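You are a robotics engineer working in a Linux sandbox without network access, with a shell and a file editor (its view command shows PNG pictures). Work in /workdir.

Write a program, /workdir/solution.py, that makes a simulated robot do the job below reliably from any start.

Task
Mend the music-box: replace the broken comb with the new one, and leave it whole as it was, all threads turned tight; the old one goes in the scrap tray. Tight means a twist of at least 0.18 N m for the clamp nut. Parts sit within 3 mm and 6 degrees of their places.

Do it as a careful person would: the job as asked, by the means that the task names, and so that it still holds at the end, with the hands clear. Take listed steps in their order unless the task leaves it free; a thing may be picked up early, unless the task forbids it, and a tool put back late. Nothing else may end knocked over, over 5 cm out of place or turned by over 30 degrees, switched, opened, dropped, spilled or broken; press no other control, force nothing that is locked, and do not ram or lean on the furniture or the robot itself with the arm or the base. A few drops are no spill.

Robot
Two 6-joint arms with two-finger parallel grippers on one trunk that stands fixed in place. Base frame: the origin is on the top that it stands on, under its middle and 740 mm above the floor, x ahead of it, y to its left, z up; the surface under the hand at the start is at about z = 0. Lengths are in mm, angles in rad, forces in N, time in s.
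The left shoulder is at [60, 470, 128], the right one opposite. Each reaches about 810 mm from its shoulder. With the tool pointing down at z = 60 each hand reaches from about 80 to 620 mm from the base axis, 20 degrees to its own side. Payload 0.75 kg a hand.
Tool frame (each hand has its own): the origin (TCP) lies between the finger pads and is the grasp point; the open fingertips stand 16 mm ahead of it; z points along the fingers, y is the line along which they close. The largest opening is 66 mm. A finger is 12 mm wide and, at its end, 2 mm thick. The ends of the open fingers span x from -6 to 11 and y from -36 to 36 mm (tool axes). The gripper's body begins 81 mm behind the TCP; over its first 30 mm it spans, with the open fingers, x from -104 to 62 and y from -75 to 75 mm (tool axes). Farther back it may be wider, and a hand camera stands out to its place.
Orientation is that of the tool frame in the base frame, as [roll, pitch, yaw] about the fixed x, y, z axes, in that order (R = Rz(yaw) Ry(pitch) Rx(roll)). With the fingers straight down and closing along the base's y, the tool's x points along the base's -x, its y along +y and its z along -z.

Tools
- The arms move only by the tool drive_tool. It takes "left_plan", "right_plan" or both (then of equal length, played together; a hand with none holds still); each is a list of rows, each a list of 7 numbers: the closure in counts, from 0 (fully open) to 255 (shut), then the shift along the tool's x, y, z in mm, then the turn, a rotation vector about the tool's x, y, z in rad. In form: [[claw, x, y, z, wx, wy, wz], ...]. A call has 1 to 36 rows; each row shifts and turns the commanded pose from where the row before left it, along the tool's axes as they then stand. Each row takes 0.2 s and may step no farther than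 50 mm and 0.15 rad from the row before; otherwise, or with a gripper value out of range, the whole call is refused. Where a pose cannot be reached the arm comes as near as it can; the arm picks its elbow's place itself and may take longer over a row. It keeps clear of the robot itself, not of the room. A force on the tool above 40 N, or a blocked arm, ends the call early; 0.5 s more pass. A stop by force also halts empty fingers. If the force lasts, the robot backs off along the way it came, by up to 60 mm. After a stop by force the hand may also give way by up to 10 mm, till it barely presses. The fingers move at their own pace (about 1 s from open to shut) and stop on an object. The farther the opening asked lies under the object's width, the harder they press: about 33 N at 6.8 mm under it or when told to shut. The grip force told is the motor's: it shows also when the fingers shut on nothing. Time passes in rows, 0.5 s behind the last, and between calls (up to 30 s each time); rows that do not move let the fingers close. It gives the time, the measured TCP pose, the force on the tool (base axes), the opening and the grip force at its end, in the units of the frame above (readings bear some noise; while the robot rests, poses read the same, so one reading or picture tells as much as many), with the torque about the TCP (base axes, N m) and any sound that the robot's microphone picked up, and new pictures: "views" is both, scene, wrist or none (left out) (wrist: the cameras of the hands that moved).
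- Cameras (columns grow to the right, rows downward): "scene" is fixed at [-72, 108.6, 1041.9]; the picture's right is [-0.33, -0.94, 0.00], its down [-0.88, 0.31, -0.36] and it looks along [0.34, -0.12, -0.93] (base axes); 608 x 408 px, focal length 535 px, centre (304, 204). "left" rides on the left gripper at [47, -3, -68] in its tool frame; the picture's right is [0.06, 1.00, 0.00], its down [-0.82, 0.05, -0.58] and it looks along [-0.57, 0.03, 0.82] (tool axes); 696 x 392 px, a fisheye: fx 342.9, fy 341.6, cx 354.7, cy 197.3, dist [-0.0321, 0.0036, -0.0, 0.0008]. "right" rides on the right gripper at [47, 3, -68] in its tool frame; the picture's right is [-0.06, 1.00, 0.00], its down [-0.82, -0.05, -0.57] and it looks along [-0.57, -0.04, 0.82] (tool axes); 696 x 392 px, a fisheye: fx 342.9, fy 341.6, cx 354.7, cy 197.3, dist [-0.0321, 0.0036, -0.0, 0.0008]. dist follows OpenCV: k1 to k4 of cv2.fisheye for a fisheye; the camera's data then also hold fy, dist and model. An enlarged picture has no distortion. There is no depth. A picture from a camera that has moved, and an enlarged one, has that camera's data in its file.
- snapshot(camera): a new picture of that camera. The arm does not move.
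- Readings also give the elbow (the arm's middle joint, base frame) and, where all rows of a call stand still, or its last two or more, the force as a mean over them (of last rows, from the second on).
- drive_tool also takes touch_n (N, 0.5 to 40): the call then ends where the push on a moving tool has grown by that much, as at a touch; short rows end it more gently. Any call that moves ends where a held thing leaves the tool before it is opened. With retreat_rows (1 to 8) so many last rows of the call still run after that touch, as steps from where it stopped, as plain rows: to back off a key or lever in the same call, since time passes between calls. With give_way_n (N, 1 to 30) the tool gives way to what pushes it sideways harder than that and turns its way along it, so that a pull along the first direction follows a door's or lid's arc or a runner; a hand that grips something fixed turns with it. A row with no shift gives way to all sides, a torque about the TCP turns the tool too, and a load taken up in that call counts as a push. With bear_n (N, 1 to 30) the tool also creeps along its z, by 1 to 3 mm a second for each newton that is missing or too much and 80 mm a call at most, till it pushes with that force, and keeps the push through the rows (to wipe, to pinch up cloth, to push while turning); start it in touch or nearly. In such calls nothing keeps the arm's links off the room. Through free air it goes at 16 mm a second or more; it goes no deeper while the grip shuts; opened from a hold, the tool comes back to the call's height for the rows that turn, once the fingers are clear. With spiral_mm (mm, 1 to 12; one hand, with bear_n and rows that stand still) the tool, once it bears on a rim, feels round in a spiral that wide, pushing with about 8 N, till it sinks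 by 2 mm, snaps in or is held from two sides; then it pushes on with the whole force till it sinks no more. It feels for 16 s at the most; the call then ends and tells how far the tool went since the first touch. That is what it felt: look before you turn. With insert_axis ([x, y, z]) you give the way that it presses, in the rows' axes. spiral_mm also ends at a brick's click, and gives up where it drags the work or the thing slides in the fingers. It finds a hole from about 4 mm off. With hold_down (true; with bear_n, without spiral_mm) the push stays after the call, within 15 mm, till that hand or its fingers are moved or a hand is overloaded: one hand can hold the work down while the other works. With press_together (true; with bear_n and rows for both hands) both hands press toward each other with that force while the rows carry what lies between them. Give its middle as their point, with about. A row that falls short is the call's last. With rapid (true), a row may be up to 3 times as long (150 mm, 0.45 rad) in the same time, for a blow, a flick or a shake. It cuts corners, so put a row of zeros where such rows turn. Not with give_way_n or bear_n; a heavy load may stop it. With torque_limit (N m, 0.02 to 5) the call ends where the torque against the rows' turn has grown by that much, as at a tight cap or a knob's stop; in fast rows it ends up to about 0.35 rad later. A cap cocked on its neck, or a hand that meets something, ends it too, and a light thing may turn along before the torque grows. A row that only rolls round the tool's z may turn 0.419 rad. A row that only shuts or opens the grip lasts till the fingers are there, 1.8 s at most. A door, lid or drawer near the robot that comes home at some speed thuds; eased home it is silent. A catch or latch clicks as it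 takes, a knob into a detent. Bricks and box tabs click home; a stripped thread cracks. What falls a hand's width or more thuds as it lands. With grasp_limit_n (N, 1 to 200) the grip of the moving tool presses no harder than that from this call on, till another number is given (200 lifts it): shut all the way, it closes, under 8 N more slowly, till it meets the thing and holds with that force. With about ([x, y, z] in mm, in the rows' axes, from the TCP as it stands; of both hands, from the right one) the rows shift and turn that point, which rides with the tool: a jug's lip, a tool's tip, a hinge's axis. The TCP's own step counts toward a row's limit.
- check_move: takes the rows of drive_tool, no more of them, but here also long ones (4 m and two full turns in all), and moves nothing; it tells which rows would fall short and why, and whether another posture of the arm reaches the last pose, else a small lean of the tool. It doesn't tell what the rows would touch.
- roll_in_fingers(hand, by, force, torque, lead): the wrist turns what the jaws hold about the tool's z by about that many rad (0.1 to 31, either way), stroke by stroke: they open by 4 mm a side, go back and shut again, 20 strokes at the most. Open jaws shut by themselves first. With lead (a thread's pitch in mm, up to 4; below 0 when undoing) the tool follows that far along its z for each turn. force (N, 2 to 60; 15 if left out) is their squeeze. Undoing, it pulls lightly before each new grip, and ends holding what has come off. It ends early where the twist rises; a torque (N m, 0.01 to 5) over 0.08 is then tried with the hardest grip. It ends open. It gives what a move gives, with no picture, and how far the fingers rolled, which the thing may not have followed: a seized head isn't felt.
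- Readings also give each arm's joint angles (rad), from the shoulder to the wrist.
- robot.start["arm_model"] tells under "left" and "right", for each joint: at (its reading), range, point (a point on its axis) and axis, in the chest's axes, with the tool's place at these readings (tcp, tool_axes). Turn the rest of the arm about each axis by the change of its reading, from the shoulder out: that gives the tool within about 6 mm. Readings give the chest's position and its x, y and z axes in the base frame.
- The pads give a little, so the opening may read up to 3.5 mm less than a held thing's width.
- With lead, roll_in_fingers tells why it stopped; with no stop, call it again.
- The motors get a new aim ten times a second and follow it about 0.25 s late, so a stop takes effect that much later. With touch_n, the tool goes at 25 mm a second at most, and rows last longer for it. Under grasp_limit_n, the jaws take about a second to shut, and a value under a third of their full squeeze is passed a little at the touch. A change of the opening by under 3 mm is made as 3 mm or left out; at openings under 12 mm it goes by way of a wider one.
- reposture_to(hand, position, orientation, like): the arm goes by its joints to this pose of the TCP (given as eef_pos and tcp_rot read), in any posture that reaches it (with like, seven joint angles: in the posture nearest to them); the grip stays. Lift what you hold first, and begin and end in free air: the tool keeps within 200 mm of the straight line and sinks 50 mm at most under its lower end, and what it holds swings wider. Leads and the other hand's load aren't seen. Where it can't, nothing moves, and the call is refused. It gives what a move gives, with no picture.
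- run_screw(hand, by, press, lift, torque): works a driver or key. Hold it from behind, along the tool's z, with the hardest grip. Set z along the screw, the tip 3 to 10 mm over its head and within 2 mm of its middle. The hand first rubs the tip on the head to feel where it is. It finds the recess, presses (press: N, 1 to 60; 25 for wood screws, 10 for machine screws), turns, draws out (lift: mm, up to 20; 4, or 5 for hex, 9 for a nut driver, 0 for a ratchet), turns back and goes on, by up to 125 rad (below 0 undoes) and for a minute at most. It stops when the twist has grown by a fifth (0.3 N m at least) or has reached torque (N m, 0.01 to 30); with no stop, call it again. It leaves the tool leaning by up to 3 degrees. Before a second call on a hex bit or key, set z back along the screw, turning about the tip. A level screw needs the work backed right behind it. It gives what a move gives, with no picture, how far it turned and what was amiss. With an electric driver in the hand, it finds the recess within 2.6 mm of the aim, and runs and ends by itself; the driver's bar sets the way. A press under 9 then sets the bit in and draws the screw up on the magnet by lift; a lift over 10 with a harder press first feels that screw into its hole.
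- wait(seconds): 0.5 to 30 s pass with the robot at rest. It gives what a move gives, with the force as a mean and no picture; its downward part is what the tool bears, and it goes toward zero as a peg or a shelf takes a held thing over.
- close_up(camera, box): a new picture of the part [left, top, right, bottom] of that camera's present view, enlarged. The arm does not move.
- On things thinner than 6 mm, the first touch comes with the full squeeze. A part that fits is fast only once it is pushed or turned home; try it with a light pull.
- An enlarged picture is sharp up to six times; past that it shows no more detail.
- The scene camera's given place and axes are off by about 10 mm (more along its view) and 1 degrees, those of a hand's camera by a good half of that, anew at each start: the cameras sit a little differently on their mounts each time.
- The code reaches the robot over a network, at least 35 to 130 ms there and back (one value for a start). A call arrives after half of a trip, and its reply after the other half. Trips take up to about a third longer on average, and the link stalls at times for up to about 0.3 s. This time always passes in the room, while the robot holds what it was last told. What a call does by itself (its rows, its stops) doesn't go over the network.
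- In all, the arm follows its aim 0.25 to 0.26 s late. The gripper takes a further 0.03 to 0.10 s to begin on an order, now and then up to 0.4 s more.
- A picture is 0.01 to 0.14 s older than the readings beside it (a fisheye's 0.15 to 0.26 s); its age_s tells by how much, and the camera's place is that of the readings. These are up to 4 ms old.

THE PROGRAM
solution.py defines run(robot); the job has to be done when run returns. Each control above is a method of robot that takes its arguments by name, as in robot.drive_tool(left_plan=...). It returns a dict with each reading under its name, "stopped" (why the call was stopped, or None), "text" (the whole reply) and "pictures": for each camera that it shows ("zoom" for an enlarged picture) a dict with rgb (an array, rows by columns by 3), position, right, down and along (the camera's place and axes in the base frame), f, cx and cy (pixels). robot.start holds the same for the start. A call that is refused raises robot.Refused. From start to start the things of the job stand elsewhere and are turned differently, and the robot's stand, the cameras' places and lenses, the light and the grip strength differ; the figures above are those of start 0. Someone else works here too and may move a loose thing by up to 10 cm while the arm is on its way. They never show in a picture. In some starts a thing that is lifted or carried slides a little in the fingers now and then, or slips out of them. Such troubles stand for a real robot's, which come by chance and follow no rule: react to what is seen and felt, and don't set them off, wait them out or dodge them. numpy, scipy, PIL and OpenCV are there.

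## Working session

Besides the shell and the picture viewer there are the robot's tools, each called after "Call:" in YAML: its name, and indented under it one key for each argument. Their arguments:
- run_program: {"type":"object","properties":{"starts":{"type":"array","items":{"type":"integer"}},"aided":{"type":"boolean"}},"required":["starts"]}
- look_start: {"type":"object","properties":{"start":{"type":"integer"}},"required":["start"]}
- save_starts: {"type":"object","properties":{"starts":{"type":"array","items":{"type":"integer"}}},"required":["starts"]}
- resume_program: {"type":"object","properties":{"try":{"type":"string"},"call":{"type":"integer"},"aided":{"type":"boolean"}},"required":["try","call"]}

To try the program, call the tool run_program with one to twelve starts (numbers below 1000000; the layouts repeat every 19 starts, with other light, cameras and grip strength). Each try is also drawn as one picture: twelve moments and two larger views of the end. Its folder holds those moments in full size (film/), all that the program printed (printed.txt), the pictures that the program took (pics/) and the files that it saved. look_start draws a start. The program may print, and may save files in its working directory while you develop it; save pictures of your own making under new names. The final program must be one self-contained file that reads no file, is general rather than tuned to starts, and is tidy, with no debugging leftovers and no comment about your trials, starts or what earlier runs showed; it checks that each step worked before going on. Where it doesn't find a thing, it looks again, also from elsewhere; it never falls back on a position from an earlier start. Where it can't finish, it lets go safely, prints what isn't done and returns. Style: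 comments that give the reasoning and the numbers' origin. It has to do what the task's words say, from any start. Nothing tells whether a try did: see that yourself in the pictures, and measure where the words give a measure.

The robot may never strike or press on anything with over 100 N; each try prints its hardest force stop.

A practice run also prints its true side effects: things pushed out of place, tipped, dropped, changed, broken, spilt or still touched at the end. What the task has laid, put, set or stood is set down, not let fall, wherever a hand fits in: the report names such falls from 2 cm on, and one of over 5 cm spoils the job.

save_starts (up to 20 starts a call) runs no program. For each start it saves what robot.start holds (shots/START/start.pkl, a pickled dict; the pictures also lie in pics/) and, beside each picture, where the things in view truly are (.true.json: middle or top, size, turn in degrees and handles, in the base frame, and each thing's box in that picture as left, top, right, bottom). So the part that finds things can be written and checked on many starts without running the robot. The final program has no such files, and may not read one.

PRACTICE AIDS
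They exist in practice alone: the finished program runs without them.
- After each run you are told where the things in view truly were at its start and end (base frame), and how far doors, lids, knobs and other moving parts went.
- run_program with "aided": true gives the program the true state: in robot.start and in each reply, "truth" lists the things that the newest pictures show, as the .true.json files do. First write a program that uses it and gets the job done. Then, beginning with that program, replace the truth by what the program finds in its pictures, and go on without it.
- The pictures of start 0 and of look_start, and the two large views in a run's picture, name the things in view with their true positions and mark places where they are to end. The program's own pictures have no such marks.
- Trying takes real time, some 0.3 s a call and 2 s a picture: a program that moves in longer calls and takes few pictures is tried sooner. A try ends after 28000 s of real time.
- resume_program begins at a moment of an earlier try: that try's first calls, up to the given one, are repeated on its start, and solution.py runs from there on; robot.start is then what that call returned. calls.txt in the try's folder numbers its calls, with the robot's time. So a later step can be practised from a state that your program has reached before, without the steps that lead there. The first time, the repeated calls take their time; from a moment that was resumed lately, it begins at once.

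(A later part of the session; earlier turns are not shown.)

```bash
cd /workdir && wc -l src/*.py && cat src/10_geometry.py src/20_vision.py
```

```text
   86 src/10_geometry.py
  348 src/20_vision.py
  340 src/30_models.py
  265 src/40_hand.py
  190 src/50_sight.py
  495 src/60_handling.py
  268 src/70_job.py
 1992 total
import copy
import functools
import itertools
import math

import cv2
import numpy as np
from scipy.spatial.transform import Rotation


# ---------------------------------------------------------------- geometry
# Poses are 4 x 4 matrices, lengths mm, angles rad.

def pose(rot=None, pos=(0, 0, 0)):
    m = np.eye(4)
    if rot is not None:
        m[:3, :3] = rot
    m[:3, 3] = pos
    return m


def shift(x=0.0, y=0.0, z=0.0):
    return pose(pos=(x, y, z))


def turn(vector):
    return cv2.Rodrigues(np.asarray(vector, float))[0]


def turn_vector(rot):
    return Rotation.from_matrix(rot[:3, :3]).as_rotvec()


def twist(v):
    """The pose that shifts by v[:3] and turns by the rotation vector v[3:]."""
    return pose(turn(v[3:]), v[:3])


def as_twist(m):
    return np.r_[m[:3, 3], turn_vector(m)]


def flat(x, y, heading, z=0.0):
    return twist([x, y, z, 0, 0, heading])


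def inverse(m):
    return pose(m[:3, :3].T, -m[:3, :3].T @ m[:3, 3])


def apply(m, points):
    return np.asarray(points, float) @ m[:3, :3].T + m[:3, 3]


def apart(a, b):
    """The level distance between two poses."""
    return np.linalg.norm(a[:2, 3] - b[:2, 3])


def heading_of(m):
    return math.atan2(m[1, 0], m[0, 0])


def tilt_of(m):
    return math.acos(np.clip(m[2, 2], -1, 1))


def wrap(angle):
    return (angle + math.pi) % (2 * math.pi) - math.pi


def unit(v):
    v = np.asarray(v, float)
    return v / (np.linalg.norm(v, axis=-1, keepdims=True) + 1e-12)


def levelling(m):
    """The smallest turn that sets a pose's z upright."""
    axis = np.cross(m[:3, 2], [0, 0, 1])
    return turn(unit(axis) * tilt_of(m))


def downward(pos, heading):
    """A tool pose with the fingers straight down and the tool's x (the camera's side) at that heading."""
    c, s = math.cos(heading), math.sin(heading)
    return pose([[c, s, 0], [s, -c, 0], [0, 0, -1]], pos)


# ---------------------------------------------------------------- pictures and edge fitting

# What changes from the inside of an edge to its outside. Kinds can be combined with |.
LIGHTER, LESS_YELLOW, WARMER, LESS_RED, DARKER, YELLOWER, COOLER, REDDER = (1 << k for k in range(8))
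ANY = 255


class Edges:
    """Points on a thing's edges, in its own frame, each with a direction out of the thing across that edge."""

    def __init__(self, points=(), along=(), out=(), kind=(), weight=()):
        self.points, self.along, self.out = (np.reshape(a, (-1, 3)).astype(float) for a in (points, along, out))
        self.kind = np.array(kind, int)
        self.weight = np.array(weight, float)

    def columns(self):
        return self.points, self.along, self.out, self.kind, self.weight

    def __len__(self):
        return len(self.kind)

    def __add__(self, other):
        return Edges(*(np.concatenate(pair) for pair in zip(self.columns(), other.columns())))

    def __getitem__(self, chosen):
        return Edges(*(column[chosen] for column in self.columns()))

    def moved(self, m, trust=1.0):
        return Edges(apply(m, self.points), self.along @ m[:3, :3].T, self.out @ m[:3, :3].T, self.kind, trust * self.weight)


def line(a, b, out, kind, pitch=4.0, weight=1.0):
    a, b = np.array(a, float), np.array(b, float)
    n = max(1, int(round(np.linalg.norm(b - a) / pitch)))
    part = (np.arange(n)[:, None] + 0.5) / n
    return Edges(a + (b - a) * part, [unit(b - a)] * n, [out] * n, [kind] * n, [weight] * n)


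def ring(x, y, z, radius, kind, n=24, weight=1.0):
    angle = np.arange(n) * 2 * math.pi / n
    out = np.column_stack([np.cos(angle), np.sin(angle), np.zeros(n)])
    return Edges([x, y, z] + radius * out, np.cross([0, 0, 1], out), out, [kind] * n, [weight] * n)


def upright(x, y, z0, z1, radius, eye, kind, pitch=2.0, weight=1.0):
    """The two sides of an upright rod."""
    side = unit([y - eye[1], eye[0] - x, 0])
    return sum((line([x, y, z0] + radius * out, [x, y, z1] + radius * out, out, kind, pitch, weight) for out in (side, -side)), Edges())


def outline(block, eye, kind, pitch=4.0, weight=1.0, rounding=0.0, top=False):
    """The outline of a block (x0, x1, y0, y1, z0, z1) seen from above, or with top the rim of its top face.

    A side that faces the eye ends in its lower edge, any other in its upper one.
    """
    edges = Edges()
    margin = rounding + 1.0
    for axis in (0, 1):
        other = 1 - axis
        for sign, place in ((-1, block[2 * axis]), (1, block[2 * axis + 1])):
            lower = (eye[axis] - place) * sign > 0 and not top
            a, out = np.zeros(3), np.zeros(3)
            out[axis] = sign
            a[axis] = place - sign * rounding
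            a[2] = block[4] + rounding if lower else block[5] - rounding
            sight = a - eye
            sight[other] = 0
            across = unit(out - unit(sight) * (out @ unit(sight)))
            a += rounding * across
            b = a.copy()
            a[other], b[other] = block[2 * other] + margin, block[2 * other + 1] - margin
            edges += line(a, b, across, kind, pitch, weight)
    return edges


def behind(points, eye, blocks):
    """Which points a block hides from the eye (slab test along each line of sight)."""
    hidden = np.zeros(len(points), bool)
    sight = eye - points
    sight = np.where(np.abs(sight) < 1e-9, 1e-9, sight)
    for block in blocks:
        a, b = (np.array(block[0::2]) - points) / sight, (np.array(block[1::2]) - points) / sight
        enter, leave = np.minimum(a, b).max(1), np.maximum(a, b).min(1)
        hidden |= (enter < leave) & (leave > 0.01) & (enter < 1)
    return hidden


def clarity(step, kind):
    """From 0 to 1: how clearly these steps in a picture's layers are those of edges of these kinds."""
    best = np.zeros(step.shape[:-1], np.float32)
    for k in range(8):
        wanted = kind & (1 << k) > 0
        if np.any(wanted):
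            best = np.maximum(best, step[..., k % 4] * np.float32(wanted if k < 4 else -1 * wanted))
    return np.minimum(best, 1)


class View:
    """One picture, with the camera's pose as far as it is known."""

    def __init__(self, picture, camera=None):
        self.picture = picture
        if camera is None:
            axes = np.column_stack([picture['right'], picture['down'], picture['along']])
            camera = pose(Rotation.from_matrix(axes).as_matrix(), picture['position'])
        self.camera = camera
        self.smooth(0.7)
        self.clear = np.zeros(self.rgb.shape[:2], np.uint8)
        self.clear[3:-3, 3:-3] = 1
        if picture.get('model') == 'fisheye':
            # The lens leaves the picture's corners black.
            rows, columns = np.indices(self.clear.shape)
            self.clear[np.hypot(columns - picture['cx'], rows - picture['cy']) > 335] = 0

    def smooth(self, blur):
        self.rgb = cv2.GaussianBlur(self.picture['rgb'].astype(np.float32), (0, 0), blur)
        r, g, b = cv2.split(self.rgb)
        total = r + g + b + 30
        # One layer for each kind of edge, scaled so that a step of 1 is a clear one.
        self.layers = cv2.merge([np.log(total) / 0.2, (b - g) / total / 0.08, (r - b) / total / 0.08, (g - r) / total / 0.08])
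        return self

    def pixels(self, points):
        """Where points in the camera's frame fall in the picture."""
        c = self.picture
        if c.get('model') == 'fisheye':
            radius = np.hypot(points[..., 0], points[..., 1]) + 1e-9
            angle = np.minimum(np.arctan2(radius, points[..., 2]), 1.5)
            scale = angle * np.polyval([*c['dist'][::-1], 1], angle ** 2) / radius
        else:
            scale = 1 / np.maximum(points[..., 2], 1e-3)
        return np.stack([c['cx'] + c['f'] * scale * points[..., 0],
                         c['cy'] + c.get('fy', c['f']) * scale * points[..., 1]], -1)

    def sights(self, pixels):
        """The lines of sight through pixels, in the camera's frame."""
        c = self.picture
        xy = (np.asarray(pixels, float) - [c['cx'], c['cy']]) / [c['f'], c.get('fy', c['f'])]
        if c.get('model') != 'fisheye':
            return unit(np.concatenate([xy, np.ones_like(xy[..., :1])], -1))
        bent = np.linalg.norm(xy, axis=-1, keepdims=True)
        angle = bent
        for _ in range(8):
            angle = bent / np.polyval([*c['dist'][::-1], 1], angle ** 2)
        return np.concatenate([unit(xy) * np.sin(angle), np.cos(angle)], -1)

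    def seen(self, place, points):
        return self.pixels(apply(inverse(self.camera) @ place, points))

    def eye(self, place):
        return (inverse(place) @ self.camera)[:3, 3]

    @staticmethod
    def sample(image, pixels, nearest=False):
        grid = pixels.reshape(len(pixels), -1, 2).astype(np.float32)
        values = cv2.remap(image, grid, None, cv2.INTER_NEAREST if nearest else cv2.INTER_LINEAR)
        return values.reshape(pixels.shape[:-1] + image.shape[2:])

    def shade(self, place, points):
        """What most of these points of a thing look like.

        On the layers' scale, steel has a warmth of 1.1 at the most and the other things 2.2 or more. Of that warmth,
        yellow makes up nothing on the tray, 0.3 to 0.4 on rust and over 0.6 on brass.
        """
        pixels = self.seen(place, points)
        shown = self.shows(pixels)
        if not shown.any():
            return None
        _, blue, warmth, _ = np.median(self.sample(self.layers, pixels)[shown], 0)
        return 'steel' if warmth < 1.5 else 'red' if -blue < 0.2 * warmth else 'rust' if -blue < 0.52 * warmth else 'brass'

    def shows(self, pixels):
        return self.sample(self.clear, pixels, nearest=True) > 0

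    def cover(self, polygon, margin):
        """Marks a part of the picture as hidden."""
        corners = [np.round(np.clip(polygon, -3000, 3000)).astype(np.int32)]
        cv2.fillPoly(self.clear, corners, 0)
        cv2.polylines(self.clear, corners, True, 0, 2 * margin + 1)

    def copy(self):
        view = copy.copy(self)
        view.clear = self.clear.copy()
        return view

    def without(self, place, blocks):
        """The same view with a thing's blocks marked as hidden."""
        view = self.copy()
        for block in blocks:
            # The fisheye bends straight edges, so a long block is covered piece by piece.
            cuts = np.linspace(block[0], block[1], 5)
            for piece in zip(cuts, cuts[1:]):
                corners = self.seen(place, list(itertools.product(piece, block[2:4], block[4:])))
                view.cover(cv2.convexHull(corners.astype(np.float32))[:, 0], 4)
        return view

    def visible(self, place, model):
        edges = model(self.eye(place))
        return edges[self.shows(self.seen(place, edges.points))] if len(edges) else edges

    def trace(self, place, edges):
        """The edge points' pixels and the outward normals there."""
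        at = self.seen(place, edges.points)
        along = unit(self.seen(place, edges.points + 0.1 * edges.along) - at)
        normal = np.stack([-along[:, 1], along[:, 0]], -1)
        outward = self.seen(place, edges.points + 0.1 * edges.out) - at
        return at, normal * np.sign((normal * outward).sum(-1, keepdims=True))

    def contrast(self, at, normal, kind, span):
        step = self.sample(self.layers, at + span * normal) - self.sample(self.layers, at - span * normal)
        return clarity(step, np.reshape(kind, (-1,) + (1,) * (at.ndim - 2)))

    def find_edges(self, at, normal, kind, reach):
        """How far along its normal each point's edge lies (px), and whether one was found."""
        offsets = np.arange(-reach - 1, reach + 1.01, 0.5)
        grid = at[:, None] + offsets[None, :, None] * normal[:, None]
        normals = normal[:, None]
        slope = np.linalg.norm(self.sample(self.rgb, grid + 0.75 * normals) - self.sample(self.rgb, grid - 0.75 * normals), axis=-1)
        peak = np.zeros_like(slope, bool)
        peak[:, 2:-2] = (slope[:, 2:-2] >= slope[:, 1:-3]) & (slope[:, 2:-2] > slope[:, 3:-1])
        # A slope of 7 grey levels stands out of the grain; among clear edges the nearer one is preferred.
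        worth = self.contrast(grid, normals, kind, 2.0) * peak * (slope > 7) * self.shows(grid)
        best = (worth * slope ** 0.5 * np.exp(-0.5 * (offsets / reach) ** 2)).argmax(1).clip(2, len(offsets) - 3)
        rows = np.arange(len(at))
        before, here, after = (slope[rows, best + k] for k in (-1, 0, 1))
        fine = np.clip(0.25 * (before - after) / np.minimum(before - 2 * here + after, -1e-6), -0.3, 0.3)
        return offsets[best] + fine, worth[rows, best] > 0.35


class Fit:
    """A thing's pose as fitted to pictures; share is the part of its visible edge points that were found."""

    def __init__(self, place, share=0.0, count=0, spread=(math.inf,) * 6):
        self.place, self.share, self.count, self.spread = place, share, count, np.array(spread)

    @property
    def score(self):
        """The share, marked down where little of the thing is in view."""
        return self.share * self.count / (self.count + 12)


def fit(sightings, guess, doubt, reaches=(6, 4, 3, 2, 1.5), start=None, pivot=(0, 0, 0)):
    """Fits a thing's edges to pictures by reweighted least squares, looking ever less far (px) for them.

    sightings are pairs of a view and a model; model(eye) gives the edges seen from that point. doubt is how far
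    the guess may be off: shifts along the thing's own axes, and turns about them at the pivot.
    """
    doubt = np.array(doubt, float)
    nudges = np.diag([0.01] * 3 + [1e-4] * 3)
    place = guess if start is None else start
    there = shift(*pivot)
    back = inverse(there)
    for reach in reaches:
        rows = []
        for view, model in sightings:
            edges = view.visible(place, model)
            if len(edges):
                at, normal = view.trace(place, edges)
                slopes = [((view.seen(place @ there @ twist(n) @ back, edges.points) - at) * normal).sum(1) / n.sum() for n in nudges]
                rows.append(np.column_stack([*view.find_edges(at, normal, edges.kind, reach), edges.weight, *slopes]))
        if sum(map(len, rows)) < 8:
            return Fit(place)
        rows = np.concatenate(rows)
        offset, found, worth, slopes = rows[:, 0], rows[:, 1], rows[:, 2], rows[:, 3:]
        away = as_twist(inverse(guess @ there) @ place @ there)
        miss = offset
        for _ in range(5):
            # An edge point is good to about 0.7 px; one that lies far off the others belongs to something else.
            weight = worth * found / (1 + (miss / (0.35 * reach)) ** 2) ** 2 / 0.7 ** 2
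            normal_matrix = slopes.T @ (weight[:, None] * slopes) + np.diag(doubt ** -2)
            step = np.linalg.solve(normal_matrix, slopes.T @ (weight * offset) - away / doubt ** 2)
            miss = offset - slopes @ step
        place = place @ there @ twist(step) @ back
    good = found * (np.abs(miss) < reach / 1.5)
    return Fit(place, worth @ good / worth.sum(), int(good.sum()), np.sqrt(np.diag(np.linalg.inv(normal_matrix))))


def search(view, model, guess, shifts, span, most=3):
    """The likeliest places of a thing, best first, among these shifts of the guess along its own axes."""
    edges = model(view.eye(guess))
    if not len(edges):
        return []
    normal = view.trace(guess, edges)[1]
    at = view.seen(guess, edges.points[:, None] + shifts[None])
    weight = view.shows(at) * edges.weight[:, None]
    score = (view.contrast(at, normal[:, None], edges.kind, span) * weight).sum(0) / (weight.sum(0) + 20)
    best = []
    for _ in range(most):
        k = score.argmax()
        best.append((score[k], guess @ shift(*shifts[k])))
        score[np.linalg.norm(shifts - shifts[k], axis=1) < 4] = -1
    return best


def lattice(reach, step):
    """All shifts within these reaches along x, y and z, at these steps."""
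    axes = [np.arange(-(r // s), r // s + 1) * s for r, s in zip(reach, step)]
    return np.stack(np.meshgrid(*axes), -1).reshape(-1, 3)


def scan(view, model, centre, reach, headings, step, most=4):
    """The likeliest level places of a thing within reach of a point, at these headings, best first.

    The picture is redrawn as seen from above, once for each height at which the thing has edges. Moving the thing
    is then the same as sliding these maps.
    """
    eye = view.camera[:3, 3]
    slope, rung = (eye - centre)[:2] / (eye - centre)[2], 1.4 * step
    turns = [flat(*centre[:2], heading, centre[2]) for heading in headings]
    outlines = [model(apply(inverse(place), eye)).moved(pose(place[:3, :3])) for place in turns]
    outlines = [edges[::len(edges) // 200 + 1] for edges in outlines]
    inner = np.ceil(np.broadcast_to(reach, 2) / step).astype(int)
    rim = int(max(np.abs(edges.points[:, :2]).max() for edges in outlines) / step) + 1
    xs, ys = np.meshgrid(*(centre[k] + step * np.arange(-inner[k] - rim, inner[k] + rim + 1) for k in (0, 1)), indexing='ij')

    @functools.cache
    def redrawn(height):
        pixels = view.seen(np.eye(4), np.stack([xs, ys, np.full_like(xs, centre[2] + height)], -1))
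        return view.sample(view.layers, pixels), cv2.erode(view.shows(pixels).astype(np.float32), np.ones((3, 3)))

    @functools.cache
    def edge_map(height, way, kind):
        layers, shown = redrawn(height)
        return clarity(np.roll(layers, (-way[0], -way[1]), (0, 1)) - np.roll(layers, way, (0, 1)), kind) * shown

    found = []
    for place, edges in zip(turns, outlines):
        total, weights = np.zeros((2, *(2 * inner + 1)), np.float32)
        cells = np.round(edges.points[:, :2] / step).astype(int) + rim
        along, out = (v[:, :2] - v[:, 2:] * slope for v in (edges.along, edges.out))
        across = unit(along[:, ::-1] * [1, -1])
        ways = np.round(1.6 * across * np.sign((across * out).sum(1, keepdims=True))).astype(int)
        for (i, j), z, way, kind, weight in zip(cells, np.round(edges.points[:, 2] / rung) * rung, ways, edges.kind, edges.weight):
            window = np.s_[i:i + total.shape[0], j:j + total.shape[1]]
            total += weight * edge_map(z, tuple(way), kind)[window]
            weights += weight * redrawn(z)[1][window]
        # A thing that is mostly out of sight counts for less.
        score = total / (0.8 * weights + 0.2 * edges.weight.sum())
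        peaks = np.argwhere(score == cv2.dilate(score, np.ones((7, 7))))
        for cell in peaks[np.argsort(-score[tuple(peaks.T)])[:most]]:
            found.append((score[tuple(cell)], shift(*(cell - inner) * step) @ place))
    best = []
    for score, place in sorted(found, key=lambda f: -f[0]):
        if len(best) < most and all(np.linalg.norm(as_twist(inverse(other) @ place) / np.repeat([4 * step, 0.2], 3)) > 1 for _, other in best):
            best.append((score, place))
    return best
```

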